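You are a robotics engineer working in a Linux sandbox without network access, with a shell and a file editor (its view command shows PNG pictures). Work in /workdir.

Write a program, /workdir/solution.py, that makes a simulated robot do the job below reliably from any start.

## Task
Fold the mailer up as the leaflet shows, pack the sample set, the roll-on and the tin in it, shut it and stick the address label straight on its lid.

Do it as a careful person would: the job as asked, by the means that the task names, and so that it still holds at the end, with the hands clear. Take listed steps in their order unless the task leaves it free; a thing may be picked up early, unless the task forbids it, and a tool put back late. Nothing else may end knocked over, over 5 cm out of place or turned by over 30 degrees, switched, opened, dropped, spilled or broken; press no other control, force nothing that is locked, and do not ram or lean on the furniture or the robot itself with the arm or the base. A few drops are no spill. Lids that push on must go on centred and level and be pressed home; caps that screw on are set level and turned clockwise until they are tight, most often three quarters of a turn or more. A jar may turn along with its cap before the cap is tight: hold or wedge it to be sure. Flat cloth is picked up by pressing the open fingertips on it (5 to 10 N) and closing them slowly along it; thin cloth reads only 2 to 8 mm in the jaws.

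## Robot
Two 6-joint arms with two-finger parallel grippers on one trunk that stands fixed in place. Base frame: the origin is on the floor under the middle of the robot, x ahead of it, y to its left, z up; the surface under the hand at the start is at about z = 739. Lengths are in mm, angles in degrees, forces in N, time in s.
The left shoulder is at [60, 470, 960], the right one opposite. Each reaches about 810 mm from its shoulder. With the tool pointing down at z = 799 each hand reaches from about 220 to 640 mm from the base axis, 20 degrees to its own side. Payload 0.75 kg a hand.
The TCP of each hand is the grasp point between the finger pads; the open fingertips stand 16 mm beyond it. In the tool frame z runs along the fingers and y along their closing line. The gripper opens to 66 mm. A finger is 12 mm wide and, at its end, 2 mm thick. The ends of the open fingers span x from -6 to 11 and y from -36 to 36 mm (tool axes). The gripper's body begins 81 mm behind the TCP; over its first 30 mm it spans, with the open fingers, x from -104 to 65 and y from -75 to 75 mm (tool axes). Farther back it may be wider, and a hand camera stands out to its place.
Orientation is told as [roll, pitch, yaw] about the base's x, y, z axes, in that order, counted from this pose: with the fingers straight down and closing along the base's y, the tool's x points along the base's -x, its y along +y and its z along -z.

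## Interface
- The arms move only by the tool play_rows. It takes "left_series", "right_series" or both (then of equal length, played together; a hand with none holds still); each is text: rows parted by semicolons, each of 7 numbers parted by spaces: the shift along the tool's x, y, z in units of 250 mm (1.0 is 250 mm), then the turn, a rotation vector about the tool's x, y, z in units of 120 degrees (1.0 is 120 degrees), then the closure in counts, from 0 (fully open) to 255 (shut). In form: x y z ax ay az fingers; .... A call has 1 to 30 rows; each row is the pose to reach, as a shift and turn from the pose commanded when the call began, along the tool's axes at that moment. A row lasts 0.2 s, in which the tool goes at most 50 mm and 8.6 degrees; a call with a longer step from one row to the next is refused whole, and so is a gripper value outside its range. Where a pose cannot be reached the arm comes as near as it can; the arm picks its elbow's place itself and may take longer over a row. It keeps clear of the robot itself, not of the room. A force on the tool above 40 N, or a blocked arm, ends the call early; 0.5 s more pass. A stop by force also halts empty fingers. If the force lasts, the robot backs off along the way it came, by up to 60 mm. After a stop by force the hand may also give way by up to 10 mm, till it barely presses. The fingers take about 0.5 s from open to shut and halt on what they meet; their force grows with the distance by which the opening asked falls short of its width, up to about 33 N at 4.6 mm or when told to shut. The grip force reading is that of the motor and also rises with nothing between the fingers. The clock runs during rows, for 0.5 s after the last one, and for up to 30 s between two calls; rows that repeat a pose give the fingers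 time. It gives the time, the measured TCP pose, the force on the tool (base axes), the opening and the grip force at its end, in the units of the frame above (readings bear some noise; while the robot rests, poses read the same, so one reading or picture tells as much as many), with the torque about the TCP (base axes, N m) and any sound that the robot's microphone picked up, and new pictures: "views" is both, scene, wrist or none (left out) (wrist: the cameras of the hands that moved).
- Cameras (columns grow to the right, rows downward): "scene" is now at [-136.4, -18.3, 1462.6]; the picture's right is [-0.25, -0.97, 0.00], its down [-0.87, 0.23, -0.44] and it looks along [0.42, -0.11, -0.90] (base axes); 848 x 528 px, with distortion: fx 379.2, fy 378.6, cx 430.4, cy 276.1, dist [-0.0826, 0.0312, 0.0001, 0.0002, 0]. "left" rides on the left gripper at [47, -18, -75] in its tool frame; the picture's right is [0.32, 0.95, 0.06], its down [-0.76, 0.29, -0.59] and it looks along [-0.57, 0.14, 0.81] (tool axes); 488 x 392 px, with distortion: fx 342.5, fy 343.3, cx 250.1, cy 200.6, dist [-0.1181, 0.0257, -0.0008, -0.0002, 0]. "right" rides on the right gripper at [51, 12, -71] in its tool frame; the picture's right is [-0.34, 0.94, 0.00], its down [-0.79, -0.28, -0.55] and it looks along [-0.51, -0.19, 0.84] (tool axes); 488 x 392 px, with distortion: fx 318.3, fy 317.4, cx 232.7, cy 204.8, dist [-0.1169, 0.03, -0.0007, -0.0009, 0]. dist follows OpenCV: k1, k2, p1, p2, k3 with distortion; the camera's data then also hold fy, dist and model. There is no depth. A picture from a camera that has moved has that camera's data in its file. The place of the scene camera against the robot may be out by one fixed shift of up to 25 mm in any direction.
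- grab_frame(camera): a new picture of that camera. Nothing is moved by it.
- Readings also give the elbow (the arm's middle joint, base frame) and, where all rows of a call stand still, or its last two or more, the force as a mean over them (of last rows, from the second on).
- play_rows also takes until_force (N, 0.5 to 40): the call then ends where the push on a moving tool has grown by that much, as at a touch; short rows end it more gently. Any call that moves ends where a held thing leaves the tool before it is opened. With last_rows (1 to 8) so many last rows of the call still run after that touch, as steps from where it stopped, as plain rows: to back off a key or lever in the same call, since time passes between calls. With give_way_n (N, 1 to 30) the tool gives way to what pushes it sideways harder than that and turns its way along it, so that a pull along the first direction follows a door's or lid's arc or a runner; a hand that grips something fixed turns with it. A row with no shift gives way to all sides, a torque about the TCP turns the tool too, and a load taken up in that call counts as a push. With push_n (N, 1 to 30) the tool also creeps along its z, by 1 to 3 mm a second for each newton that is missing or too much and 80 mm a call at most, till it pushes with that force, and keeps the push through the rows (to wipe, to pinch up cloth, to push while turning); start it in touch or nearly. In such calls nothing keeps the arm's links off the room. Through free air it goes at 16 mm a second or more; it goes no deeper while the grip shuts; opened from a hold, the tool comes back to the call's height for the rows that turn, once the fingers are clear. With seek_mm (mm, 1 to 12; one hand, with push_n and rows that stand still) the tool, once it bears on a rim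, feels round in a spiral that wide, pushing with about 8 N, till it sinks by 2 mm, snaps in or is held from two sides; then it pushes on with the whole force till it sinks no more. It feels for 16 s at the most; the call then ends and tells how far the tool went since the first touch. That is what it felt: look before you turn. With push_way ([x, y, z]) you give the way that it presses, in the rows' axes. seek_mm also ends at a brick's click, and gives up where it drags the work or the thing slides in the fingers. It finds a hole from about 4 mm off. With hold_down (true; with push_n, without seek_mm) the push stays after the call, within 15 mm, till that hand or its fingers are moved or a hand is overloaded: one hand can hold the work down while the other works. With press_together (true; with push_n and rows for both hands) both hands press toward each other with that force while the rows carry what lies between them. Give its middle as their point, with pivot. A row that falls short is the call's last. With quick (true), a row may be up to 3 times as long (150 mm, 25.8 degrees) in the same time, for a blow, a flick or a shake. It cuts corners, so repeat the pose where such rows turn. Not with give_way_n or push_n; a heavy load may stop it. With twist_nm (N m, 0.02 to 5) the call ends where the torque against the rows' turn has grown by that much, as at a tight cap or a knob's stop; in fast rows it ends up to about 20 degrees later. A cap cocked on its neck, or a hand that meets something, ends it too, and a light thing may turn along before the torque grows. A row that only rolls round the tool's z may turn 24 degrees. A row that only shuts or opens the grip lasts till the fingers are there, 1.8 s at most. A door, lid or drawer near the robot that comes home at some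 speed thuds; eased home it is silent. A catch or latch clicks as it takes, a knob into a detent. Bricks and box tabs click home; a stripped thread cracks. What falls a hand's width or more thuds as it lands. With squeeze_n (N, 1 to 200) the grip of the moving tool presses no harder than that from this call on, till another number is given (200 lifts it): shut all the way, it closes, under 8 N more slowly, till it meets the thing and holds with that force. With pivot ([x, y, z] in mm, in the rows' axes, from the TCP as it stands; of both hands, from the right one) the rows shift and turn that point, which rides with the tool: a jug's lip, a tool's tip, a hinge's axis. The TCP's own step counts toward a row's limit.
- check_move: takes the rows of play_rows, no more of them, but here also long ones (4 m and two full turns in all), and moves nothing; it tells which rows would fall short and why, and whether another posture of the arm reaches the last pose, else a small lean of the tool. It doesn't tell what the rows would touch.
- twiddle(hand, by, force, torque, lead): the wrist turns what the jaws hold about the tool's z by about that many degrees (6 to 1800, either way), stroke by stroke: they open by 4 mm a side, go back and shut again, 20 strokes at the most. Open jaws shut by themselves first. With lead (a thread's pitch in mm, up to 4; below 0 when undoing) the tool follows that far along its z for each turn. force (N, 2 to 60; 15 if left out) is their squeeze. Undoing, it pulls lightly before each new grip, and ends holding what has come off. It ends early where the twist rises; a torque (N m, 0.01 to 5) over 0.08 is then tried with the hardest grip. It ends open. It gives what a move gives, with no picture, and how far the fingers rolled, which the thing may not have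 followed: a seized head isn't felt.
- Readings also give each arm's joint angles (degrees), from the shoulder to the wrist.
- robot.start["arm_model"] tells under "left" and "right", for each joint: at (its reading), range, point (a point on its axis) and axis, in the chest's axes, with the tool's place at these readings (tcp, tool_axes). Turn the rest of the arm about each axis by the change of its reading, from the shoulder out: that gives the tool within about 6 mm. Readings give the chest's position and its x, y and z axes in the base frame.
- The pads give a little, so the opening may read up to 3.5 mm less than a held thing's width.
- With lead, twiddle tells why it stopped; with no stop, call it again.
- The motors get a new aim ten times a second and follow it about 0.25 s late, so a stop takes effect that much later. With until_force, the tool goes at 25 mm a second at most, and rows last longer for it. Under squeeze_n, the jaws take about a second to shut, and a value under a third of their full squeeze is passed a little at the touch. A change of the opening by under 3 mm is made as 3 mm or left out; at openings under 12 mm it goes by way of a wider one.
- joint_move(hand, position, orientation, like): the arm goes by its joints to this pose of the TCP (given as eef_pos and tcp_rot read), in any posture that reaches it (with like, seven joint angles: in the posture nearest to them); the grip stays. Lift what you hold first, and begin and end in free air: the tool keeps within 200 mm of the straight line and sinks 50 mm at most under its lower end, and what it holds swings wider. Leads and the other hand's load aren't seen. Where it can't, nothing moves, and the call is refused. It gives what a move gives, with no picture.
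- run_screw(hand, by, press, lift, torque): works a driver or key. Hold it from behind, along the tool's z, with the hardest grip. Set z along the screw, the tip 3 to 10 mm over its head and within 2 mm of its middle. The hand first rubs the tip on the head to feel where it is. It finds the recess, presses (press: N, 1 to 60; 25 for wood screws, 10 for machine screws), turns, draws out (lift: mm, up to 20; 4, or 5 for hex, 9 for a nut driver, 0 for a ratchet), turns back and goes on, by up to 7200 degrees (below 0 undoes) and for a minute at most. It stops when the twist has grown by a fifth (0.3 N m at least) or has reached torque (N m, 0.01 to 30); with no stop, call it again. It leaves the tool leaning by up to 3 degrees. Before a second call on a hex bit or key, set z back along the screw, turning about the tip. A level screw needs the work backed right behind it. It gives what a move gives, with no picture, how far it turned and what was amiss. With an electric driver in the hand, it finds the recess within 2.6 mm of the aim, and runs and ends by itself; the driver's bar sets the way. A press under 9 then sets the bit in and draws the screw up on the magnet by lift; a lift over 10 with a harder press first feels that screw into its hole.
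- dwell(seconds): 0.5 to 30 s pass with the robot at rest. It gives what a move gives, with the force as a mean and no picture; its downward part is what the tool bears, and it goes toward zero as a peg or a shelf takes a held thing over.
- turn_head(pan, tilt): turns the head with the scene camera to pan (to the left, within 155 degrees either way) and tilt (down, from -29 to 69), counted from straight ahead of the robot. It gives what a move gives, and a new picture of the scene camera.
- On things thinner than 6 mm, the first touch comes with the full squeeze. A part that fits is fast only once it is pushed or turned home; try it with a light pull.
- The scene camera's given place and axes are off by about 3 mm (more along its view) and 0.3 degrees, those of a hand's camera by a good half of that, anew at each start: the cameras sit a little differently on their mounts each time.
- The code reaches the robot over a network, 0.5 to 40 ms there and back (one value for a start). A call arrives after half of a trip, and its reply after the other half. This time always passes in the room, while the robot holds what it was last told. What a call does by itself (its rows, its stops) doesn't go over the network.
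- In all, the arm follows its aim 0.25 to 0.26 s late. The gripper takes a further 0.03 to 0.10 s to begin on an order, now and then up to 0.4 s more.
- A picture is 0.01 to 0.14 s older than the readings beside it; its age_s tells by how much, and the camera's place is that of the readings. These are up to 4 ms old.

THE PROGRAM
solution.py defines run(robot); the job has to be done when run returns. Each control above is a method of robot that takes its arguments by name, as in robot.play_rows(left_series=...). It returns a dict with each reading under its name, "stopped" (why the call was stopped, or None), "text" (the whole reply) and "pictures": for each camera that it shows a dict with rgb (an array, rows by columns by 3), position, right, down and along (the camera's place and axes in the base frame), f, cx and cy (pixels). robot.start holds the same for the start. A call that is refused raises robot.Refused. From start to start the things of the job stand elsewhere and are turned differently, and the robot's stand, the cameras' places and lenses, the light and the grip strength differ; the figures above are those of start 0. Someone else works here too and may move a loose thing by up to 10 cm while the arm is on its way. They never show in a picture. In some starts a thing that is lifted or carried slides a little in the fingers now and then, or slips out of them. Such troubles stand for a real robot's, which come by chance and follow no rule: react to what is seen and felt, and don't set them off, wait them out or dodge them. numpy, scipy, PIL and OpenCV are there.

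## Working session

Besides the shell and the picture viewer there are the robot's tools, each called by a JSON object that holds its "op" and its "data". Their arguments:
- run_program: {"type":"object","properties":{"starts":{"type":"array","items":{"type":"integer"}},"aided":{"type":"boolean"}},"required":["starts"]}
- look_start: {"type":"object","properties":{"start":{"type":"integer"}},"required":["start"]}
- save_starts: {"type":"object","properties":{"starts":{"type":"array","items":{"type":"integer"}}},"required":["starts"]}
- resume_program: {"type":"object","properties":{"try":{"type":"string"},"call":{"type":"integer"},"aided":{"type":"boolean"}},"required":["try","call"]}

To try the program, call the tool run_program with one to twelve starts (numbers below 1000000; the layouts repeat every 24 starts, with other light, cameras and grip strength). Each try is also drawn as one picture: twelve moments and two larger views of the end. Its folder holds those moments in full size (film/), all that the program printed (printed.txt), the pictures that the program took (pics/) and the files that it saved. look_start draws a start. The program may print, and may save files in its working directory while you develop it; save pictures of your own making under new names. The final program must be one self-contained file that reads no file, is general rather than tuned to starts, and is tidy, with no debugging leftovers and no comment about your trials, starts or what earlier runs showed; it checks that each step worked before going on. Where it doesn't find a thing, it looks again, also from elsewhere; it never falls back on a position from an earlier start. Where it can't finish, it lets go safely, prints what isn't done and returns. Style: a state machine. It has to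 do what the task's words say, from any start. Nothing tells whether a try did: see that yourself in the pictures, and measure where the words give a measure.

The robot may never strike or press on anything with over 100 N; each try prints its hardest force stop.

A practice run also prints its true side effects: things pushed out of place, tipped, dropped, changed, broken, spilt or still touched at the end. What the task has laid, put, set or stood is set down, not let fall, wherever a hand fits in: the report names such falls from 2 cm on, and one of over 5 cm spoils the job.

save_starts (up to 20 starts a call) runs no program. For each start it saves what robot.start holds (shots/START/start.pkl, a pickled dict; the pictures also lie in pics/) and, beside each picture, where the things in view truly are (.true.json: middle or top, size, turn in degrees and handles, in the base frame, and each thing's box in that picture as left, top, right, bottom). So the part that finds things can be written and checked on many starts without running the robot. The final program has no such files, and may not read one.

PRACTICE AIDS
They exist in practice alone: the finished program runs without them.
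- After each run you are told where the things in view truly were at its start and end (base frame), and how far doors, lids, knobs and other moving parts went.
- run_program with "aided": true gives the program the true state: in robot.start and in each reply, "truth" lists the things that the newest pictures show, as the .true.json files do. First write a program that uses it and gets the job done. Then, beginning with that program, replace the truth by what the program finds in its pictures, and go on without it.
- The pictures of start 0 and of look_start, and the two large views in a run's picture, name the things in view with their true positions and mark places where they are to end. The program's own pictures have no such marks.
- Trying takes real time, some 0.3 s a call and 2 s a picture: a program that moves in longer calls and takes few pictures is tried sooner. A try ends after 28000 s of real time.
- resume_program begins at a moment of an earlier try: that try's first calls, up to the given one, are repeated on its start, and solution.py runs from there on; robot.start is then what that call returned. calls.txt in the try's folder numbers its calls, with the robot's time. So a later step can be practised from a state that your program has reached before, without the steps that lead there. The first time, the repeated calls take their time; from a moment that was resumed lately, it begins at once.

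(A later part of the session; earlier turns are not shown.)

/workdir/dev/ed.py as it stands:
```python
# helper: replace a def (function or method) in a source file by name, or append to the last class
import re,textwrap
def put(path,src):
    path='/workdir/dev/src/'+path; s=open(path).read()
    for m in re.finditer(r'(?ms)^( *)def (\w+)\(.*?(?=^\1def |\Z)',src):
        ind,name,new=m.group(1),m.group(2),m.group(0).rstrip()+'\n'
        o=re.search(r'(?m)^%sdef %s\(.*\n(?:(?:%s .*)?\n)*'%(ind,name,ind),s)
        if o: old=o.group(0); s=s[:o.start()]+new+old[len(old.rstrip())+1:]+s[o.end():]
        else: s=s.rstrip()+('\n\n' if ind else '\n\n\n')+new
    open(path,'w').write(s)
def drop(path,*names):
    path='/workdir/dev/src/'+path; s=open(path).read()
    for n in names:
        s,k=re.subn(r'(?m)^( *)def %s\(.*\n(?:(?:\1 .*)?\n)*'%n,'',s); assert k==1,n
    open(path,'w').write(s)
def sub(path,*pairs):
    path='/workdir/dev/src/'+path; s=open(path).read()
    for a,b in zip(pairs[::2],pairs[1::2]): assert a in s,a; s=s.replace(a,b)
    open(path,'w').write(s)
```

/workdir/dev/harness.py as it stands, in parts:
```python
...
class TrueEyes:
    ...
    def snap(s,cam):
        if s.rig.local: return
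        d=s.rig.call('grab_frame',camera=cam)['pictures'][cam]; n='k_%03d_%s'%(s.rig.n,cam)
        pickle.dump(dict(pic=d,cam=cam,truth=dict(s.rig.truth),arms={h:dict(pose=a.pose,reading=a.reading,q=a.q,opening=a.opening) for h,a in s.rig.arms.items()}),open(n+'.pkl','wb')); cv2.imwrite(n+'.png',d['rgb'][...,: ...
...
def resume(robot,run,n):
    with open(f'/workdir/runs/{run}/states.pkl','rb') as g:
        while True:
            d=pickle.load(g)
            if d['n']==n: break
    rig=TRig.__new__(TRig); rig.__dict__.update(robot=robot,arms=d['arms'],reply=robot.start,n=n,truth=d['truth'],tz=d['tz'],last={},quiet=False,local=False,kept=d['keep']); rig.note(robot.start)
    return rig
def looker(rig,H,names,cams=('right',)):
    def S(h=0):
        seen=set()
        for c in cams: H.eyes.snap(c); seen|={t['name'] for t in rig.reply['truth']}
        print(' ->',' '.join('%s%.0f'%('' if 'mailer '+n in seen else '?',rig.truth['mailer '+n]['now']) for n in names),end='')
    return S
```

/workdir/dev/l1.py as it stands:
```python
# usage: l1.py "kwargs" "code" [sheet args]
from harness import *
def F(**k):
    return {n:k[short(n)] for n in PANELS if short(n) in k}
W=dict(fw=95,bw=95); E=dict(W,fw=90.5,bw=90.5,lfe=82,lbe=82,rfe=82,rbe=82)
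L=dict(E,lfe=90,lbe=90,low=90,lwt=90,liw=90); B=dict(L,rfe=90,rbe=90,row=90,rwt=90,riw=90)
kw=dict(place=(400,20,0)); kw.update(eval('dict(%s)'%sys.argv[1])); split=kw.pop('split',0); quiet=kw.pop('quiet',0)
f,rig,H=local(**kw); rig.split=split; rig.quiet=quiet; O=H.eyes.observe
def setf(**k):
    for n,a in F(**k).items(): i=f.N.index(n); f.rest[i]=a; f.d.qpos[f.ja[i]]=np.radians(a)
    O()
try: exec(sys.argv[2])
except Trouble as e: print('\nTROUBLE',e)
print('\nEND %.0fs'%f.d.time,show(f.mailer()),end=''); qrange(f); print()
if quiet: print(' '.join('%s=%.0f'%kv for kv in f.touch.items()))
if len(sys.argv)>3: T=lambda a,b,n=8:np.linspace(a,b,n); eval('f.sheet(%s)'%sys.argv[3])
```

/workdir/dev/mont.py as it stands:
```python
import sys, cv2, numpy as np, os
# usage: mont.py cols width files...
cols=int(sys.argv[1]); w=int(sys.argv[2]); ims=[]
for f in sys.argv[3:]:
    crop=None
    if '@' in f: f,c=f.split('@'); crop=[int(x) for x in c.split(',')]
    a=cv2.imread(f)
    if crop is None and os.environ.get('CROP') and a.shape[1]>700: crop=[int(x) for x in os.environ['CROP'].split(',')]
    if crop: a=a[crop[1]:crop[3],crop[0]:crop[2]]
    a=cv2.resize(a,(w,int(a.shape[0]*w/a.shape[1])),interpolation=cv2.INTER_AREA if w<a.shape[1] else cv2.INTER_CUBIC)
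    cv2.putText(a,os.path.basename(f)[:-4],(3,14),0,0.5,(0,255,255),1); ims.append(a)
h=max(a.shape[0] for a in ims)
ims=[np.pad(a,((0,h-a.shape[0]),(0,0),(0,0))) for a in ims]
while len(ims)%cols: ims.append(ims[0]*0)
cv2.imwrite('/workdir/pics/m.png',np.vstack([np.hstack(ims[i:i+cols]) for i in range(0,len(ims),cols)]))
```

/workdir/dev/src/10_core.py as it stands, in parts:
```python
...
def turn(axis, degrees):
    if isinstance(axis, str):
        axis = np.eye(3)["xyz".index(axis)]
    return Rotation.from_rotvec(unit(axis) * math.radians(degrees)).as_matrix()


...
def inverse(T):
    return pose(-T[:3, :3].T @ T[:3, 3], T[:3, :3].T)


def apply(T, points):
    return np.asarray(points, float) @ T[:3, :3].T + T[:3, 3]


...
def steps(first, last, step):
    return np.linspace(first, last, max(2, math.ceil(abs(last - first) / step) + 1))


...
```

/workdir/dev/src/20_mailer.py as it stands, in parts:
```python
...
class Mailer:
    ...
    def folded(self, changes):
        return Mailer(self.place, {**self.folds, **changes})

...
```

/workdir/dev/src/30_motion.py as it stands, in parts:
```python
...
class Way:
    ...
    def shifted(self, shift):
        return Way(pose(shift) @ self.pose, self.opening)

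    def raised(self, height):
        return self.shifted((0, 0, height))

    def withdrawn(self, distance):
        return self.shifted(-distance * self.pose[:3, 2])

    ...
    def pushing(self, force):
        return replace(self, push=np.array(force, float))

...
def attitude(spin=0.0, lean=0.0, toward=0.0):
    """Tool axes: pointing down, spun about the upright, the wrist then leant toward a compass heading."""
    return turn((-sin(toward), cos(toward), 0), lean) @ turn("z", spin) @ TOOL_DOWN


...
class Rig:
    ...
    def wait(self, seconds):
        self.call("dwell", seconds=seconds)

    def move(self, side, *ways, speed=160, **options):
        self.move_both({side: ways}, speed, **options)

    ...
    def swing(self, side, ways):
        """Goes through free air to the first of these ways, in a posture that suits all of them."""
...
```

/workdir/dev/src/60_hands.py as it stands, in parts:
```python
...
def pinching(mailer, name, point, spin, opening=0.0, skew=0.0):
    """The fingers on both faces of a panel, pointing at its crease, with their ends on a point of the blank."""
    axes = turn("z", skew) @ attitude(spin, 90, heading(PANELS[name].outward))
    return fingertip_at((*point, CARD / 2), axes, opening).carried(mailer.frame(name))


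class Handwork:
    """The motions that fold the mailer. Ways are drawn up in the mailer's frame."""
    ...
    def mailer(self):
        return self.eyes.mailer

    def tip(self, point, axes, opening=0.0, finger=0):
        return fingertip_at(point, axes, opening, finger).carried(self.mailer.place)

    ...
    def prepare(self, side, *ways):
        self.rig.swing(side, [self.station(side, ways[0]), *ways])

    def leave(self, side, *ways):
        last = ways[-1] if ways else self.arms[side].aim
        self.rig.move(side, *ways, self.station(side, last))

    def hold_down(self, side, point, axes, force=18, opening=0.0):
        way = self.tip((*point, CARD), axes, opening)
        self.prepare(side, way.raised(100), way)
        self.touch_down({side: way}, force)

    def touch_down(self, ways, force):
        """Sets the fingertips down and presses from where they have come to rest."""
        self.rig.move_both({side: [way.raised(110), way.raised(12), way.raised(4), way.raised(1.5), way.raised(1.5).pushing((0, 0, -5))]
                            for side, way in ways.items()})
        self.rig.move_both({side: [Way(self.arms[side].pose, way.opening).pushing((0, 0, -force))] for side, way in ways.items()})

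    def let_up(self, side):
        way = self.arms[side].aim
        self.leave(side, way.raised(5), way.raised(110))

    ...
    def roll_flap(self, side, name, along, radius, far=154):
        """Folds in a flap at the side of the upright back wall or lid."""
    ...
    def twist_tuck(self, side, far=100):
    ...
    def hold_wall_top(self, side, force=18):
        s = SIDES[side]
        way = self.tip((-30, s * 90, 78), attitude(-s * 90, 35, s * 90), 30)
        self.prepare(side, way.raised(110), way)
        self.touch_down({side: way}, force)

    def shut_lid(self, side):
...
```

View /workdir/pics/m.png

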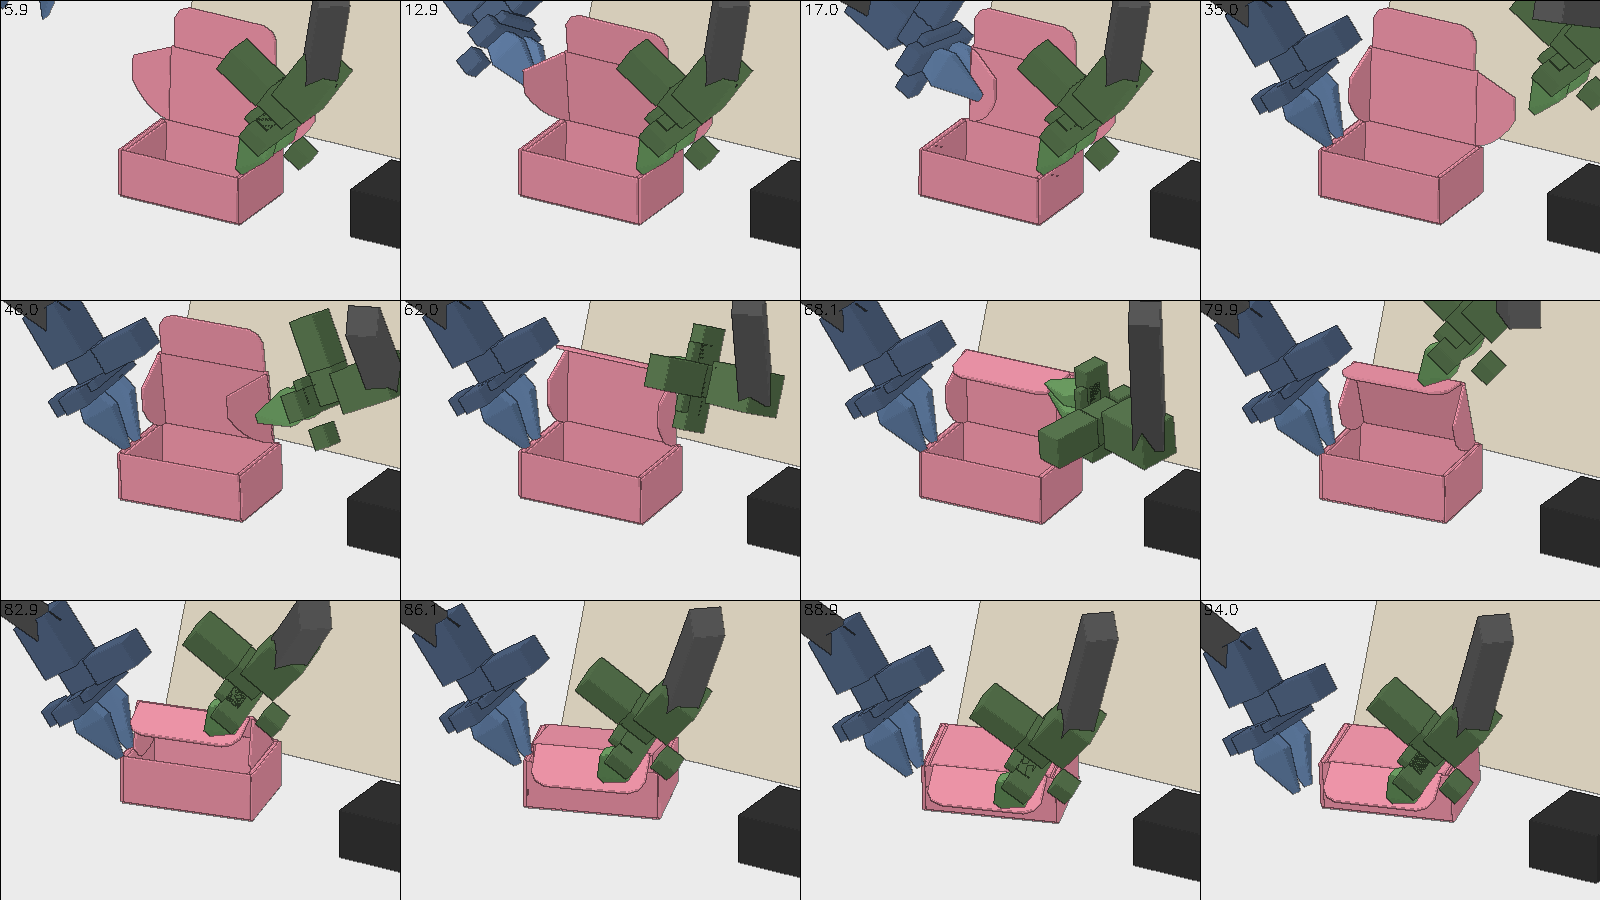

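```bash
cd /workdir/dev && cat > exp.py <<'E'
rig=resume(robot,'044_start0',303); H=Handwork(rig,TrueEyes(rig)); O=H.eyes.observe
H.hold_wall_top('right'); O(); H.eyes.snap('right'); H.roll_flap('left','left lid wing',178,47); O(); H.hold_wall_top('left'); H.let_up('right'); O(); H.eyes.snap('left'); H.roll_flap('right','right lid wing',178,47); O(); H.twist_tuck('right'); O()
rig.split=3; rig.after=looker(rig,H,['lid','tuck flap'],('left','scene')); H.shut_lid('right'); rig.split=0; H.let_up('left'); O(); rig.wait(10); O()
E
```

```text
(no output)
```

{"op": "resume_program", "data": {"try": "044_start0", "call": 303, "aided": true}}

```text
start 0: the program ran to its end; ended at 593 s after 65 calls; force stops 0; side effects: none; picture: runs/045_start0/film.png
truly, at the start (base frame, mm): mailer middle [309.0, -64.0, 741.0], turned -104.0 degrees; sample set middle [464.0, 198.0, 747.0], turned 57.0 degrees; mailer inside top [313.0, -65.0, 742.0], turned -104.0 degrees; roll-on middle [317.0, 266.0, 748.0], turned -45.0 degrees; tin middle [563.0, 298.0, 747.0], turned 45.0 degrees; address label middle [395.0, -345.0, 815.0], turned -109.0 degrees; mailer left inner wall middle [359.0, 141.0, 741.0], turned to 0.0 degrees (shut 90.0, open 0.0); mailer left wall top middle [350.0, 104.0, 741.0], turned to 0.0 degrees (shut 90.0, open 0.0); mailer back wall middle [401.0, -86.0, 741.0], turned to -0.0 degrees (shut 90.0, open 0.0); mailer right back ear middle [370.0, -204.0, 741.0], turned to 0.0 degrees (shut 90.0, open 0.0); mailer right outer wall middle [277.0, -194.0, 741.0], turned to -0.0 degrees (shut 90.0, open 0.0); mailer left outer wall middle [341.0, 66.0, 741.0], turned to -0.0 degrees (shut 90.0, open 0.0); mailer right wall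 top middle [268.0, -232.0, 741.0], turned to 0.0 degrees (shut 90.0, open 0.0); mailer front wall middle [217.0, -41.0, 741.0], turned to 0.0 degrees (shut 90.0, open 0.0); mailer lid middle [491.0, -108.0, 741.0], turned to -0.0 degrees (shut 90.0, open 0.0); mailer left back ear middle [428.0, 32.0, 741.0], turned to 0.0 degrees (shut 90.0, open 0.0)
truly, at the end (base frame, mm): mailer middle [358.0, -84.0, 741.0], turned -82.0 degrees; sample set middle [511.0, 237.0, 747.0], turned 24.0 degrees; mailer inside top [361.0, -83.0, 742.0], turned -82.0 degrees; roll-on middle [315.0, 326.0, 748.0], turned 15.0 degrees; tin middle [563.0, 298.0, 747.0], turned 45.0 degrees; address label middle [395.0, -345.0, 815.0], turned -109.0 degrees; mailer right lid wing middle [401.0, -192.0, 858.0], turned to 4.7 degrees (shut 90.0, open 0.0); mailer right wall top middle [378.0, -228.0, 797.0], turned to 43.6 degrees (shut 90.0, open 0.0); mailer right inner wall middle [373.0, -195.0, 811.0], turned to 71.0 degrees (shut 90.0, open 0.0); mailer left lid wing middle [377.0, 33.0, 863.0], turned to -15.7 degrees (shut 90.0, open 0.0); label feeder middle [436.0, -359.0, 777.0], turned -109.0 degrees; mailer right outer wall middle [375.0, -205.0, 767.0], turned to 48.0 degrees (shut 90.0, open 0.0); mailer tuck flap middle [323.0, -88.0, 904.0], turned to 59.0 degrees (shut 90.0, open 0.0); mailer right front ear middle [338.0, -184.0, 776.0], turned to 86.3 degrees (shut 90.0, open 0.0); mailer right back ear middle [405.0, -175.0, 776.0], turned to 85.2 degrees (shut 90.0, open 0.0); mailer lid middle [387.0, -79.0, 859.0], turned to 37.1 degrees (shut 90.0, open 0.0)
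truly, parts that move: mailer left inner wall turns from 90 (shut) to 0 (open) degrees: 0 at the start, 0 to 95.8 on the way, 95.5 at the end; mailer left wall top turns from 90 (shut) to 0 (open) degrees: 0 at the start, 0 to 83.9 on the way, 83.9 at the end; mailer back wall turns from 90 (shut) to 0 (open) degrees: -0 at the start, -0 to 91.1 on the way, 87.3 at the end; mailer right back ear turns from 90 (shut) to 0 (open) degrees: 0 at the start, 0 to 90.5 on the way, 85.2 at the end; mailer right outer wall turns from 90 (shut) to 0 (open) degrees: -0 at the start, -0 to 90.3 on the way, 48 at the end; mailer left outer wall turns from 90 (shut) to 0 (open) degrees: -0 at the start, -0 to 90.4 on the way, 89.6 at the end; mailer right wall top turns from 90 (shut) to 0 (open) degrees: 0 at the start, 0 to 74.1 on the way, 43.6 at the end; mailer front wall turns from 90 (shut) to 0 (open) degrees: 0 at the start, 0 to 88.7 on the way, 88.7 at the end
```

```bash
cd /workdir && cat $(dev/last)/out.txt | grep -v '^  ' | cut -c1-220
```

```text
305 472s prepare:52 (395 -40 0 y-1.0 t0) fw:88 bw:86 lid:-1 low:90 lwt:84 liw:96 lfe:90 lbe:90 llw:-1 row:90 rwt:69 riw:109 rfe:90 rbe:90 rlw:1 q 10,-5,121,-140,-65,84
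306 475s touch_down:65 riw:108 [R lag 1,1,-1 F -1,-1,14 o30]
307 476s touch_down:67 rwt:67 riw:66 [R lag 0,0,0 F 0,0,26 o30]
310 480s prepare:52 (396 -40 0 y-1.0 t0) rwt:72 q 17,13,107,52,81,-70
311 482s roll_flap:296 rwt:73 [L lag -1,-3,0 F 2,-1,2 o0]
312 487s roll_flap:297 (390 -37 0 y3.0 t0) bw:91 lid:7 llw:16 rwt:74 rlw:-1 [L lag 3,2,1 F -4,7,3 o20]
313 496s roll_flap:298 (389 -37 0 y3.0 t0)
314 498s leave:56 (376 -31 0 y10.0 t0) lid:1 llw:13 rwt:72 riw:65 [L lag 0,2,-3 F 5,-3,-3 o60]
316 500s prepare:52  q 25,-4,121,37,49,-77
317 503s touch_down:65 llw:12 rwt:71 [L lag 3,1,3 F -1,3,10 o30]
318 504s touch_down:67 rwt:70 [L lag -1,3,-3 F -2,0,19 o30]
319 506s leave:56 (374 -31 2 y9.0 t1) bw:87 lid:10 llw:13 rfe:86 [R lag -1,-1,1 F 5,2,-1 o30]
322 511s prepare:52 rwt:46 q 7,14,105,45,92,-77
323 513s roll_flap:296 row:52 rbe:85 [R lag -1,2,4 F 8,2,-1 o0]
324 518s roll_flap:297 (359 -42 11 y-2.0 t7) bw:90 lid:5 riw:66 rbe:87 rlw:14 [R lag 8,-6,3 F -4,-10,4 o21]
325 527s roll_flap:298 (362 -41 12 y-1.0 t7) bw:89 lid:7 rwt:47 rbe:86 rlw:19
326 530s leave:56 (349 -47 7 y-7.0 t4) bw:91 lid:2 rlw:7 [R lag 0,0,-1 F 5,1,-2 o63]
328 534s prepare:52  q -6,1,135,-101,-76,44
329 540s twist_tuck:310 (359 -42 2 y-2.0 t1) lid:13 tf:88 [R lag 4,-2,3 F -2,-4,7 o2]
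330 546s twist_tuck:311 (359 -42 1 y-2.0 t1)
331 551s leave:56 (357 -43 0 y-3.0 t0) lid:1 tf:51 rwt:46 rlw:4 [R lag 0,-1,0 F -4,2,2 o30]
333 553s prepare:52 bw:90 q 6,-6,125,-133,-64,79
334 555s shut_lid:339 rbe:87 [R lag 0,2,0 F -5,-3,0 o41]
335 558s shut_lid:340 (356 -43 0 y-3.0 t0) bw:91 lid:14 tf:71 rlw:3 [R lag 2,0,6 F 5,4,1 o47] -> 14 71
338 560s shut_lid:340 lid:33 tf:90 llw:11 rwt:47 riw:68 rlw:4 [R lag 1,0,4 F 0,0,5 o47] -> 33 90
341 561s shut_lid:340 lid:45 tf:99 llw:-10 riw:70 rbe:85 rlw:5 [R lag -1,5,5 F -1,1,7 o48] -> 45 99
344 562s shut_lid:340 lid:55 tf:103 llw:-25 [R lag -1,6,7 F -2,-1,7 o48] -> 55 103
347 563s shut_lid:340 lid:61 tf:102 llw:-35 rwt:40 riw:80 rbe:86 [R lag 1,6,9 F -2,-2,12 o57] -> 61 102
350 564s shut_lid:340 lid:62 tf:105 llw:-36 row:50 riw:84 [R lag 3,6,11 F 0,1,11 o60] -> 62 105
353 566s shut_lid:341 (347 -47 0 y-6.0 t0) lid:63 tf:102 llw:-20 rwt:36 rbe:88 [R lag 10,3,15 F 0,-5,16 o65] -> 63 102
356 567s shut_lid:341 (349 -41 0 y-6.0 t0) llw:-22 [R lag 15,10,32 F -4,-10,30 o66] -> 63 102
359 568s shut_lid:341  [R lag 15,9,32 F -2,-7,31 o66] -> 63 102
362 576s shut_lid:342 fw:89 lid:64 tf:101 llw:-23 rbe:90
363 579s leave:56 (354 -81 0 y10.0 t0) bw:87 lid:38 tf:59 llw:-16 rwt:44 riw:71 [R lag 2,1,1 F 0,1,-3 o66]
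364 582s leave:56 (358 -84 0 y8.0 t0) lid:37 row:48 rbe:85 [L lag 2,0,1 F 4,-3,-1 o30]
366 592s <module>:4 
```

```bash
cd /workdir/dev; D=$(./last); ls $D/*.png | xargs -n1 basename | tr '\n' ' '; ls $D/film; python3 mont.py 3 480 $D/k_309_right.png $D/k_308_scene.png@300,130,580,300 $D/k_315_scene.png@300,130,580,300 $D/k_321_left.png $D/k_340_scene.png@300,130,580,300 $D/k_345_left.png
```

```text
film.png k_304_scene.png k_308_scene.png k_309_right.png k_315_scene.png k_320_scene.png k_321_left.png k_327_scene.png k_332_scene.png k_336_left.png k_337_scene.png k_339_left.png k_340_scene.png k_342_left.png k_343_scene.png k_345_left.png k_346_scene.png k_348_left.png k_349_scene.png k_351_left.png k_352_scene.png k_354_left.png k_355_scene.png k_357_left.png k_358_scene.png k_360_left.png k_361_scene.png k_365_scene.png k_367_scene.png 00_438s.png
01_470s.png
02_498s.png
03_506s.png
04_551s.png
05_560s.png
06_562s.png
07_564s.png
08_567s.png
09_568s.png
10_593s.png
11_593s.png
```

View /workdir/pics/m.png

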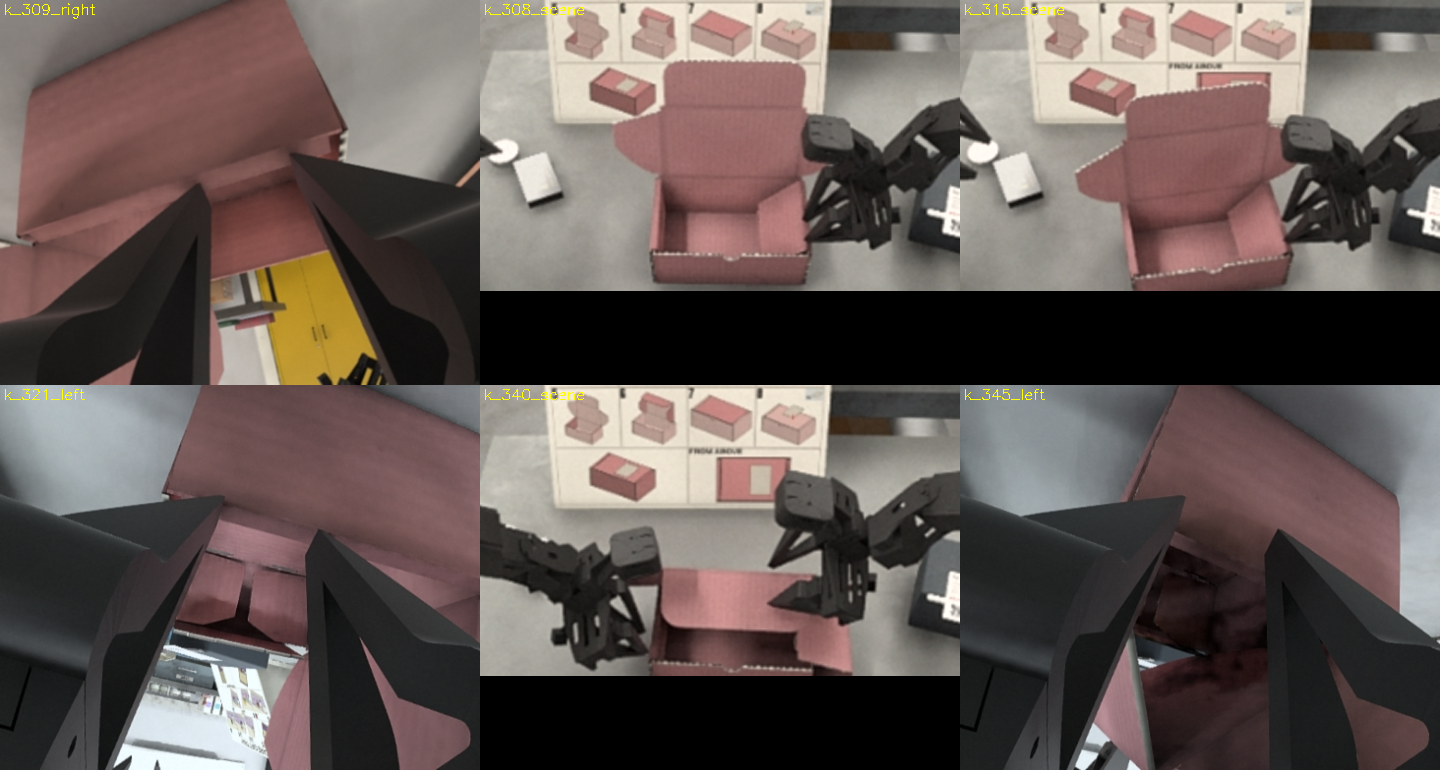

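```bash
cd /workdir/dev && python3 - <<'E'
from ed import *
put('60_hands.py','''
    def twist_flap(self, side, name, point, spin, skew, far, seconds):
        """Takes a flap by its faces, turns it well over, and lets go where it will come to rest."""
        rest, back = self.mailer.folds[name], min(far - 35, 90)

        def grip(fold, opening=0.0):
            return pinching(self.mailer.folded({name: fold}), name, point, spin, opening, skew)

        near = grip(rest, 36)
        twist = [grip(fold) for fold in steps(rest, far, 6.5)]
        self.prepare(side, near.withdrawn(80), near, *twist)
        self.rig.move(side, near.withdrawn(80), near, twist[0], *twist)
        self.rig.wait(seconds)
        self.leave(side, *map(grip, steps(far, back, 6.5)), grip(back - 10, 30), grip(back - 10, 30).withdrawn(80))

    def twist_tuck(self, side):
        s = SIDES[side]
        self.twist_flap(side, "tuck flap", (284, s * 66), -s * 90, s * 70, 100, 6)

    def twist_wing(self, side):
        s = SIDES[side]
        self.twist_flap(side, side + " lid wing", (203, s * 131), 180, -s * 48, 136, 8)

    def hold_wall_top(self, side, force=16):
        s = SIDES[side]
        way = self.tip((-30, s * 89.5, 78), attitude(-s * 90, 35, s * 90), 30)
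        self.prepare(side, way.raised(110), way)
        self.touch_down({side: way}, force)
''')
E
for sp in 0 180; do python3 l1.py "place=(395,-40,0),folds=F(**dict(B,fw=88,bw=87))" "
H.hold_wall_top('left'); O(); H.twist_flap('right','right lid wing',(203,-131),$sp,48,136,1); O()" ; done;  python3 l1.py "place=(350,0,0),folds=F(**dict(B,fw=88,bw=87))" "
H.hold_wall_top('right'); O(); H.twist_wing('left'); O()" "[10,12,14,16],views=((170,35),)"
```

```text
1 3s prepare:52 (395 -40 -0 y-0.0 t0) fw:88 bw:87 low:90 lwt:90 liw:90 lfe:90 lbe:90 row:90 rwt:90 riw:90 rfe:90 rbe:90 |   q 25,0,115,39,56,-85
2 6s touch_down:65 (398 -40 -0 y-0.1 t0) | L.f+:lwt=10 L.f-:lwt=14  [L lag 2,1,-2 F 3,-1,14 o30]
3 7s touch_down:67 (408 -37 -0 y0.9 t0) | L.f+:lwt=4 L.f-:lwt=32  [L lag 9,2,0 F -3,2,6 o30]
4 10s prepare:52 (410 -37 -0 y1.0 t0) | L.f+:lwt=0  q 8,-1,120,46,67,-103
5 17s twist_flap:346 (412 -37 -0 y-1.4 t0) lid:-1 rlw:128 | R.f-:rlw=46 R.f+:rlw=47 L.f+:lwt=3 L.f-:low=22 
6 18s twist_flap:346 (413 -37 -0 y-1.7 t0) rlw:134 | L.f-:lwt=8  [R lag 1,-3,-1 F 0,-2,-1 o3]
7 18s twist_flap:347 (413 -36 -0 y-1.9 t0) rlw:133 |  
8 23s leave:56 (413 -36 0 y-2.4 t0) lid:0 rlw:76 |   [R lag 0,0,0 F 0,0,0 o30]
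END 23s (413 -36 0 y-2.4 t0) fw:88 bw:87 low:90 lwt:90 liw:90 lfe:90 lbe:90 row:90 rwt:90 riw:90 rfe:90 rbe:90 rlw:76
 left [ 24.  -1.  94.   0.  32. -86.] [ 45.  31. 115.  49.  80.  40.] min|j5| 32.0
 right [   7.  -19.   50.  -49.   12. -104.] [ 60.  49. 135.  54.  92. 106.] min|j5| 12.0

1 3s prepare:52 (395 -40 -0 y-0.0 t0) fw:88 bw:87 low:90 lwt:90 liw:90 lfe:90 lbe:90 row:90 rwt:90 riw:90 rfe:90 rbe:90 |   q 25,0,115,39,56,-85
2 6s touch_down:65 (398 -40 -0 y-0.1 t0) | L.f+:lwt=10 L.f-:lwt=14  [L lag 2,1,-2 F 3,-1,14 o30]
3 7s touch_down:67 (408 -37 -0 y0.9 t0) | L.f+:lwt=4 L.f-:lwt=32  [L lag 9,2,0 F -3,2,6 o30]
TROUBLE the right arm has no posture for [439. -84. 159.]

END 7s (408 -37 -0 y0.9 t0) fw:88 bw:87 low:90 lwt:90 liw:90 lfe:90 lbe:90 row:90 rwt:90 riw:90 rfe:90 rbe:90
 left [ 24.  -1.  94.   0.  32. -86.] [ 45.  31. 115.  49.  80.  40.] min|j5| 32.0
 right [40.  5. 95.  0. 80. 40.] [40.  5. 95.  0. 80. 40.] min|j5| 80.0

1 3s prepare:52 (350 -0 -0 y-0.0 t0) fw:88 bw:87 low:90 lwt:90 liw:90 lfe:90 lbe:90 row:90 rwt:90 riw:90 rfe:90 rbe:90 |   q 18,-2,118,39,59,-91
2 6s touch_down:65 (350 -0 -0 y0.1 t0) | R.f+:rwt=7 R.f-:rwt=14  [R lag -1,-1,-2 F 1,-1,16 o30]
3 7s touch_down:67  | R.f+:rwt=12 R.f-:rwt=9  [R lag 0,0,0 F 1,0,21 o30]
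TROUBLE the left arm has no posture for [379.  48. 159.]

END 7s (350 -0 -0 y0.1 t0) fw:88 bw:87 low:90 lwt:90 liw:90 lfe:90 lbe:90 row:90 rwt:90 riw:90 rfe:90 rbe:90
 left [40.  5. 95.  0. 80. 40.] [40.  5. 95.  0. 80. 40.] min|j5| 80.0
 right [ 18.  -4.  95.   0.  28. -95.] [ 45.  23. 118.  59.  80.  40.] min|j5| 28.0
```

```bash
cd /workdir/dev && sed -i 's/(203, s \* 131), 180,/(203, s * 131), 0,/' src/60_hands.py && cat > exp.py <<'E'
rig=resume(robot,'044_start0',280); H=Handwork(rig,TrueEyes(rig)); O=H.eyes.observe
S=looker(rig,H,['right outer wall','right wall top','right inner wall'],('right',))
a=rig.arms['right']; l=rig.arms['left']
Z=lambda a:print(' tip',iv(apply(inverse(H.mailer.place)@a.pose,(0,0,16))),end='')
H.hold_down('left',(-18,55),attitude(180),18); O()
f=lambda u,z,o,r=-12:H.tip((u,-99.8,z),attitude(180)@turn('y',r),o,1)
rig.move('right',f(-33,17,10),f(-33,30,10),speed=40,squeeze_n=16); S(); Z(a)
rig.move('right',Way(a.pose)); S(); Z(a)
for F in (30,30): rig.move('right',Way(a.pose).pushing((0,0,-F)),speed=40); S(); Z(a)
rig.move('right',Way(a.pose,10),f(-33,55,10),speed=40); S(); Z(a)
rig.move('right',Way(a.pose)); S(); Z(a)
for F in (30,30): rig.move('right',Way(a.pose).pushing((0,0,-F)),speed=40); S(); Z(a)
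rig.move('right',Way(a.pose),Way(a.pose,24),squeeze_n=200); S()
H.leave('right',a.aim.raised(90)); O()
H.hold_wall_top('right'); S(); Z(a); H.let_up('left'); O(); H.twist_wing('left'); O(); H.hold_wall_top('left'); Z(l); H.let_up('right'); O(); H.eyes.snap('left'); H.twist_wing('right'); O(); H.twist_tuck('right'); O()
rig.split=3; rig.after=looker(rig,H,['lid','tuck flap'],('left','scene')); H.shut_lid('right'); rig.split=0; H.let_up('left'); O(); rig.wait(10); O()
E
```

```text
(no output)
```

{"op": "resume_program", "data": {"try": "044_start0", "call": 280, "aided": true}}

```text
start 0: the program ran to its end; ended at 478 s after 32 calls; force stops 0; side effects: wj mailer right roll is still touched; picture: runs/046_start0/film.png
truly, at the start (base frame, mm): mailer middle [309.0, -64.0, 741.0], turned -104.0 degrees; sample set middle [464.0, 198.0, 747.0], turned 57.0 degrees; mailer inside top [313.0, -65.0, 742.0], turned -104.0 degrees; roll-on middle [317.0, 266.0, 748.0], turned -45.0 degrees; tin middle [563.0, 298.0, 747.0], turned 45.0 degrees; address label middle [395.0, -345.0, 815.0], turned -109.0 degrees; mailer left inner wall middle [359.0, 141.0, 741.0], turned to 0.0 degrees (shut 90.0, open 0.0); mailer left wall top middle [350.0, 104.0, 741.0], turned to 0.0 degrees (shut 90.0, open 0.0); mailer back wall middle [401.0, -86.0, 741.0], turned to -0.0 degrees (shut 90.0, open 0.0); mailer right back ear middle [370.0, -204.0, 741.0], turned to 0.0 degrees (shut 90.0, open 0.0); mailer right outer wall middle [277.0, -194.0, 741.0], turned to -0.0 degrees (shut 90.0, open 0.0); mailer left outer wall middle [341.0, 66.0, 741.0], turned to -0.0 degrees (shut 90.0, open 0.0); mailer right wall top middle [268.0, -232.0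, 741.0], turned to 0.0 degrees (shut 90.0, open 0.0); mailer front wall middle [217.0, -41.0, 741.0], turned to 0.0 degrees (shut 90.0, open 0.0); mailer lid middle [491.0, -108.0, 741.0], turned to -0.0 degrees (shut 90.0, open 0.0); mailer left back ear middle [428.0, 32.0, 741.0], turned to 0.0 degrees (shut 90.0, open 0.0)
truly, at the end (base frame, mm): mailer middle [394.0, -39.0, 741.0], turned -90.0 degrees; sample set middle [511.0, 237.0, 747.0], turned 24.0 degrees; mailer inside top [398.0, -39.0, 742.0], turned -90.0 degrees; roll-on middle [315.0, 326.0, 748.0], turned 15.0 degrees; tin middle [563.0, 298.0, 747.0], turned 45.0 degrees; address label middle [395.0, -345.0, 815.0], turned -109.0 degrees; mailer right wall top middle [393.0, -134.0, 813.0], turned to 77.8 degrees (shut 90.0, open 0.0); mailer right inner wall middle [393.0, -130.0, 778.0], turned to 101.5 degrees (shut 90.0, open 0.0); mailer right outer wall middle [393.0, -137.0, 777.0], turned to 90.3 degrees (shut 90.0, open 0.0); mailer right lid wing middle [454.0, -153.0, 869.0], turned to 0.9 degrees (shut 90.0, open 0.0); mailer front wall middle [334.0, -39.0, 776.0], turned to 89.3 degrees (shut 90.0, open 0.0); mailer lid middle [455.0, -39.0, 869.0], turned to -0.6 degrees (shut 90.0, open 0.0); mailer back wall middle [453.0, -39.0, 776.0], turned to 89.3 degrees (shut 90.0, open 0.0); mailer tuck flap middle [457.0, -39.0, 958.0], turned to -0.0 degrees (shut 90.0, open 0.0); mailer left wall top middle [394.0, 56.0, 812.0], turned to 83.7 degrees (shut 90.0, open 0.0); mailer left inner wall middle [394.0, 52.0, 778.0], turned to 95.7 degrees (shut 90.0, open 0.0)
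truly, parts that move: mailer left inner wall turns from 90 (shut) to 0 (open) degrees: 0 at the start, 0 to 95.8 on the way, 95.7 at the end; mailer left wall top turns from 90 (shut) to 0 (open) degrees: 0 at the start, 0 to 83.7 on the way, 83.7 at the end; mailer back wall turns from 90 (shut) to 0 (open) degrees: -0 at the start, -0 to 89.3 on the way, 89.3 at the end; mailer right back ear turns from 90 (shut) to 0 (open) degrees: 0 at the start, 0 to 0 on the way, 0 at the end; mailer right outer wall turns from 90 (shut) to 0 (open) degrees: -0 at the start, -0 to 90.3 on the way, 90.3 at the end; mailer left outer wall turns from 90 (shut) to 0 (open) degrees: -0 at the start, -0 to 89.6 on the way, 89.6 at the end; mailer right wall top turns from 90 (shut) to 0 (open) degrees: 0 at the start, 0 to 80.7 on the way, 77.8 at the end; mailer front wall turns from 90 (shut) to 0 (open) degrees: 0 at the start, 0 to 89.3 on the way, 89.3 at the end
```

```bash
cd /workdir && cat $(dev/last)/out.txt | grep -v '^  ' | cut -c1-220
```

```text
282 452s prepare:52 (394 -39 1 y0.0 t1) fw:87 bw:87 lid:-1 low:90 lwt:84 liw:96 lfe:90 lbe:90 llw:-4 row:90 rwt:71 riw:109 rfe:90 rbe:90 rlw:1 q 41,8,99,-1,73,-140
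283 456s touch_down:65  [L lag -1,1,-2 F -2,5,8 o0]
284 456s touch_down:67 (394 -39 0 y0.0 t0) [L lag 0,0,0 F 4,-4,21 o0]
286 458s <module>:8 llw:-1 rwt:69 riw:110 [R lag -3,0,-2 F 2,3,-5 o11] -> 90 69 110 tip -37,-95,28
288 459s <module>:9 rwt:70 [R lag 0,0,0 F 8,6,0 o8] -> 90 70 110 tip -37,-95,28
290 460s <module>:10 fw:89 bw:89 rwt:81 riw:100 {'heard': 'click, click'} [R lag 0,0,-7 F 5,6,22 o9] -> 90 81 100 tip -37,-95,21
292 461s <module>:10  [R lag -1,0,-6 F 4,5,23 o9] -> 90 81 100 tip -37,-95,16
294 463s <module>:11 rwt:78 riw:101 [R lag 0,0,-1 F 0,0,-4 o10] -> 90 78 101 tip -33,-95,54
296 463s <module>:12 rwt:79 riw:102 [R lag 0,0,0 F -5,-4,0 o9] -> 90 79 102 tip -33,-95,55
298 464s <module>:13  [R lag 0,0,-7 F 4,5,22 o10] -> 90 79 102 tip -33,-95,48
300 465s <module>:13  [R lag -1,0,-9 F 5,9,21 o10] -> 90 79 102 tip -34,-95,39
302 466s <module>:14 rwt:78 riw:101 [R lag 0,1,2 F 1,0,-2 o24] -> 90 78 101
304 468s leave:56  [R lag 2,-1,-3 F 5,2,0 o24]
306 470s prepare:52  q 10,-5,121,-140,-65,83
307 473s touch_down:65 riw:102 [R lag 0,-1,-1 F 0,0,9 o30]
308 474s touch_down:67  [R lag 0,0,0 F 0,0,20 o30] -> 90 78 102 tip -30,-90,78
310 477s leave:56  [L lag 2,1,1 F 5,-4,1 o0]Traceback (most recent call last):
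S.Trouble: the left arm has no posture for [418.   9. 158.]
```

```bash
cd /workdir/dev
cat > exp.py <<'E'
rig=resume(robot,'046_start0',304); H=Handwork(rig,TrueEyes(rig)); O=H.eyes.observe
a=rig.arms['right']; l=rig.arms['left']
Z=lambda a:print(' tip',iv(apply(inverse(H.mailer.place)@a.pose,(0,0,16))),end='')
w=Way(l.pose); rig.move('left',w.pushing((0,0,-6)),w.shifted((-34,39,0)).pushing((-2,2,-6)),speed=40); O()
H.hold_wall_top('right'); Z(a); H.let_up('left'); O(); H.twist_wing('left'); O(); H.hold_wall_top('left'); Z(l); H.let_up('right'); O(); H.eyes.snap('left'); H.twist_wing('right'); O(); H.twist_tuck('right'); O()
rig.split=3; rig.after=looker(rig,H,['lid','tuck flap'],('left','scene')); H.shut_lid('right'); rig.split=0; H.let_up('left'); O(); rig.wait(10); O()
E
```

```text
(no output)
```

{"op": "resume_program", "data": {"try": "046_start0", "call": 304, "aided": true}}

```text
start 0: the program ran to its end; ended at 598 s after 65 calls; force stops 0; side effects: none; picture: runs/047_start0/film.png
truly, at the start (base frame, mm): mailer middle [309.0, -64.0, 741.0], turned -104.0 degrees; sample set middle [464.0, 198.0, 747.0], turned 57.0 degrees; mailer inside top [313.0, -65.0, 742.0], turned -104.0 degrees; roll-on middle [317.0, 266.0, 748.0], turned -45.0 degrees; tin middle [563.0, 298.0, 747.0], turned 45.0 degrees; address label middle [395.0, -345.0, 815.0], turned -109.0 degrees; mailer left inner wall middle [359.0, 141.0, 741.0], turned to 0.0 degrees (shut 90.0, open 0.0); mailer left wall top middle [350.0, 104.0, 741.0], turned to 0.0 degrees (shut 90.0, open 0.0); mailer back wall middle [401.0, -86.0, 741.0], turned to -0.0 degrees (shut 90.0, open 0.0); mailer right back ear middle [370.0, -204.0, 741.0], turned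 to 0.0 degrees (shut 90.0, open 0.0); mailer right outer wall middle [277.0, -194.0, 741.0], turned to -0.0 degrees (shut 90.0, open 0.0); mailer left outer wall middle [341.0, 66.0, 741.0], turned to -0.0 degrees (shut 90.0, open 0.0); mailer right wall top middle [268.0, -232.0, 741.0], turned to 0.0 degrees (shut 90.0, open 0.0); mailer front wall middle [217.0, -41.0, 741.0], turned to 0.0 degrees (shut 90.0, open 0.0); mailer lid middle [491.0, -108.0, 741.0], turned to -0.0 degrees (shut 90.0, open 0.0); mailer left back ear middle [428.0, 32.0, 741.0], turned to 0.0 degrees (shut 90.0, open 0.0)
truly, at the end (base frame, mm): sample set middle [511.0, 237.0, 747.0], turned 24.0 degrees; roll-on middle [315.0, 326.0, 748.0], turned 15.0 degrees; tin middle [563.0, 298.0, 747.0], turned 45.0 degrees; address label middle [395.0, -345.0, 815.0], turned -109.0 degrees; mailer right wall top middle [367.0, -102.0, 812.0], turned to 93.8 degrees (shut 90.0, open 0.0); label feeder middle [436.0, -359.0, 777.0], turned -109.0 degrees; mailer left wall top middle [362.0, 88.0, 812.0], turned to 83.8 degrees (shut 90.0, open 0.0); mailer right outer wall middle [367.0, -106.0, 777.0], turned to 89.6 degrees (shut 90.0, open 0.0); mailer left outer wall middle [362.0, 91.0, 777.0], turned to 89.6 degrees (shut 90.0, open 0.0); mailer right lid wing middle [368.0, -94.0, 783.0], turned to 89.2 degrees (shut 90.0, open 0.0); mailer left lid wing middle [364.0, 80.0, 783.0], turned to 89.2 degrees (shut 90.0, open 0.0); mailer right inner wall middle [366.0, -98.0, 776.0], turned to 85.6 degrees (shut 90.0, open 0.0); mailer left inner wall middle [362.0, 84.0, 778.0], turned to 95.6 degrees (shut 90.0, open 0.0); mailer lid middle [365.0, -7.0, 809.0], turned to 91.2 degrees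 (shut 90.0, open 0.0); mailer front wall middle [305.0, -8.0, 776.0], turned to 89.3 degrees (shut 90.0, open 0.0); mailer tuck flap middle [308.0, -8.0, 775.0], turned to 88.4 degrees (shut 90.0, open 0.0)
truly, parts that move: mailer left inner wall turns from 90 (shut) to 0 (open) degrees: 0 at the start, 0 to 95.8 on the way, 95.6 at the end; mailer left wall top turns from 90 (shut) to 0 (open) degrees: 0 at the start, 0 to 83.8 on the way, 83.8 at the end; mailer back wall turns from 90 (shut) to 0 (open) degrees: -0 at the start, -0 to 91.1 on the way, 91.1 at the end; mailer right back ear turns from 90 (shut) to 0 (open) degrees: 0 at the start, 0 to 0 on the way, 0 at the end; mailer right outer wall turns from 90 (shut) to 0 (open) degrees: -0 at the start, -0 to 90.1 on the way, 89.6 at the end; mailer left outer wall turns from 90 (shut) to 0 (open) degrees: -0 at the start, -0 to 90.3 on the way, 89.6 at the end; mailer right wall top turns from 90 (shut) to 0 (open) degrees: 0 at the start, 0 to 94.8 on the way, 93.8 at the end; mailer front wall turns from 90 (shut) to 0 (open) degrees: 0 at the start, 0 to 89.9 on the way, 89.3 at the end
```

```bash
cd /workdir && cat $(dev/last)/out.txt | grep -v '^  ' | cut -c1-220
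```

```text
306 472s <module>:5 (370 -7 0 y1.0 t0) fw:89 bw:89 low:90 lwt:84 liw:96 lfe:90 lbe:90 llw:-1 row:90 rwt:80 riw:100 rfe:90 rbe:90 rlw:1 [L lag -4,1,0 F 5,-6,2 o0]
308 473s prepare:52  q 16,-3,118,-140,-63,88
309 476s touch_down:65  [R lag 0,0,-1 F 1,0,9 o30]
310 477s touch_down:67 (370 -7 0 y2.0 t0) [R lag 0,0,0 F 2,0,20 o30] tip -30,-89,78
311 480s leave:56  [L lag 1,0,0 F 5,-5,0 o0]
313 482s prepare:52  q 17,-2,121,47,58,-99
314 490s twist_flap:346 (368 -6 0 y3.0 t0) lid:-1 llw:136 [L lag 2,3,1 F -5,12,3 o2]
315 498s twist_flap:347 (368 -6 0 y2.0 t0)
316 503s leave:56 (367 -6 0 y3.0 t0) bw:90 llw:80 [L lag 1,-1,3 F 1,-5,0 o30]
318 505s prepare:52  q 20,-5,121,-141,-57,92
319 508s touch_down:65 (368 -6 0 y3.0 t0) [L lag -1,-1,0 F -2,0,8 o30]
320 509s touch_down:67  [L lag 0,0,0 F 4,-4,16 o30] tip -31,89,79
321 512s leave:56 bw:89 [R lag -1,-2,2 F 5,1,0 o30]
324 517s prepare:52 (368 -5 0 y3.0 t0) q 13,-2,121,48,62,-100
325 524s twist_flap:346 (367 -6 0 y2.0 t0) lid:-2 rlw:135 [R lag 2,-1,2 F -3,-9,3 o2]
326 533s twist_flap:347 
327 537s leave:56 (366 -5 0 y2.0 t0) fw:90 lid:-1 rlw:80 [R lag 0,0,0 F 2,3,-1 o30]
329 540s prepare:52  q 3,6,129,-103,-78,50
330 546s twist_flap:346 (367 -5 0 y3.0 t0) lid:1 tf:97 [R lag -3,2,0 F -5,-4,5 o2]
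331 553s twist_flap:347 
332 557s leave:56 tf:56 [R lag -1,0,-1 F 4,1,-3 o30]
334 559s prepare:52  q 13,-2,121,-133,-64,79
335 561s shut_lid:330  [R lag 1,1,2 F -5,-4,-1 o44]
336 563s shut_lid:331 bw:91 lid:10 tf:76 llw:84 [R lag 3,-1,6 F 6,4,1 o44] -> 10 77
339 565s shut_lid:331 lid:20 tf:94 llw:86 rlw:81 [R lag 6,0,13 F 6,4,4 o47] -> 20 94
342 566s shut_lid:331 lid:25 tf:116 llw:88 rwt:95 riw:86 rlw:84 [R lag 15,1,15 F 3,1,9 o48] -> 26 116
345 567s shut_lid:331 lid:49 tf:113 llw:91 rlw:88 [R lag -1,3,3 F -2,-1,5 o48] -> 49 112
348 569s shut_lid:331 (367 -5 0 y2.0 t0) lid:63 tf:106 rwt:94 rlw:89 [R lag -4,3,1 F -2,0,4 o57] -> 63 106
351 570s shut_lid:331 lid:64 [R lag -4,3,3 F -2,0,4 o60] -> 64 106
354 572s shut_lid:332 (365 -6 0 y1.0 t0) fw:89 lid:70 tf:104 llw:90 [R lag 6,-1,3 F 0,1,5 o66] -> 70 104
357 573s shut_lid:332 (365 -7 0 y1.0 t0) lid:87 tf:93 llw:89 [R lag 2,0,4 F 2,1,5 o66] -> 87 93
360 574s shut_lid:332 (364 -7 0 y1.0 t0) lid:91 tf:88 [R lag 0,-2,-1 F 2,2,5 o66] -> 91 88
363 582s shut_lid:333 
364 585s leave:56  [R lag 2,0,2 F 0,1,-3 o66]
365 588s leave:56  [L lag 0,0,0 F 6,-2,-1 o30]
367 598s <module>:7 
```

```bash
cd /workdir/dev; D=$(./last); python3 mont.py 3 480 $D/k_333_scene.png@300,130,640,340 $D/k_344_scene.png@300,130,640,340 $D/k_347_scene.png@300,130,640,340 $D/k_343_left.png $D/k_349_left.png $D/k_368_scene.png@300,130,640,340
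```

```text
(no output)
```

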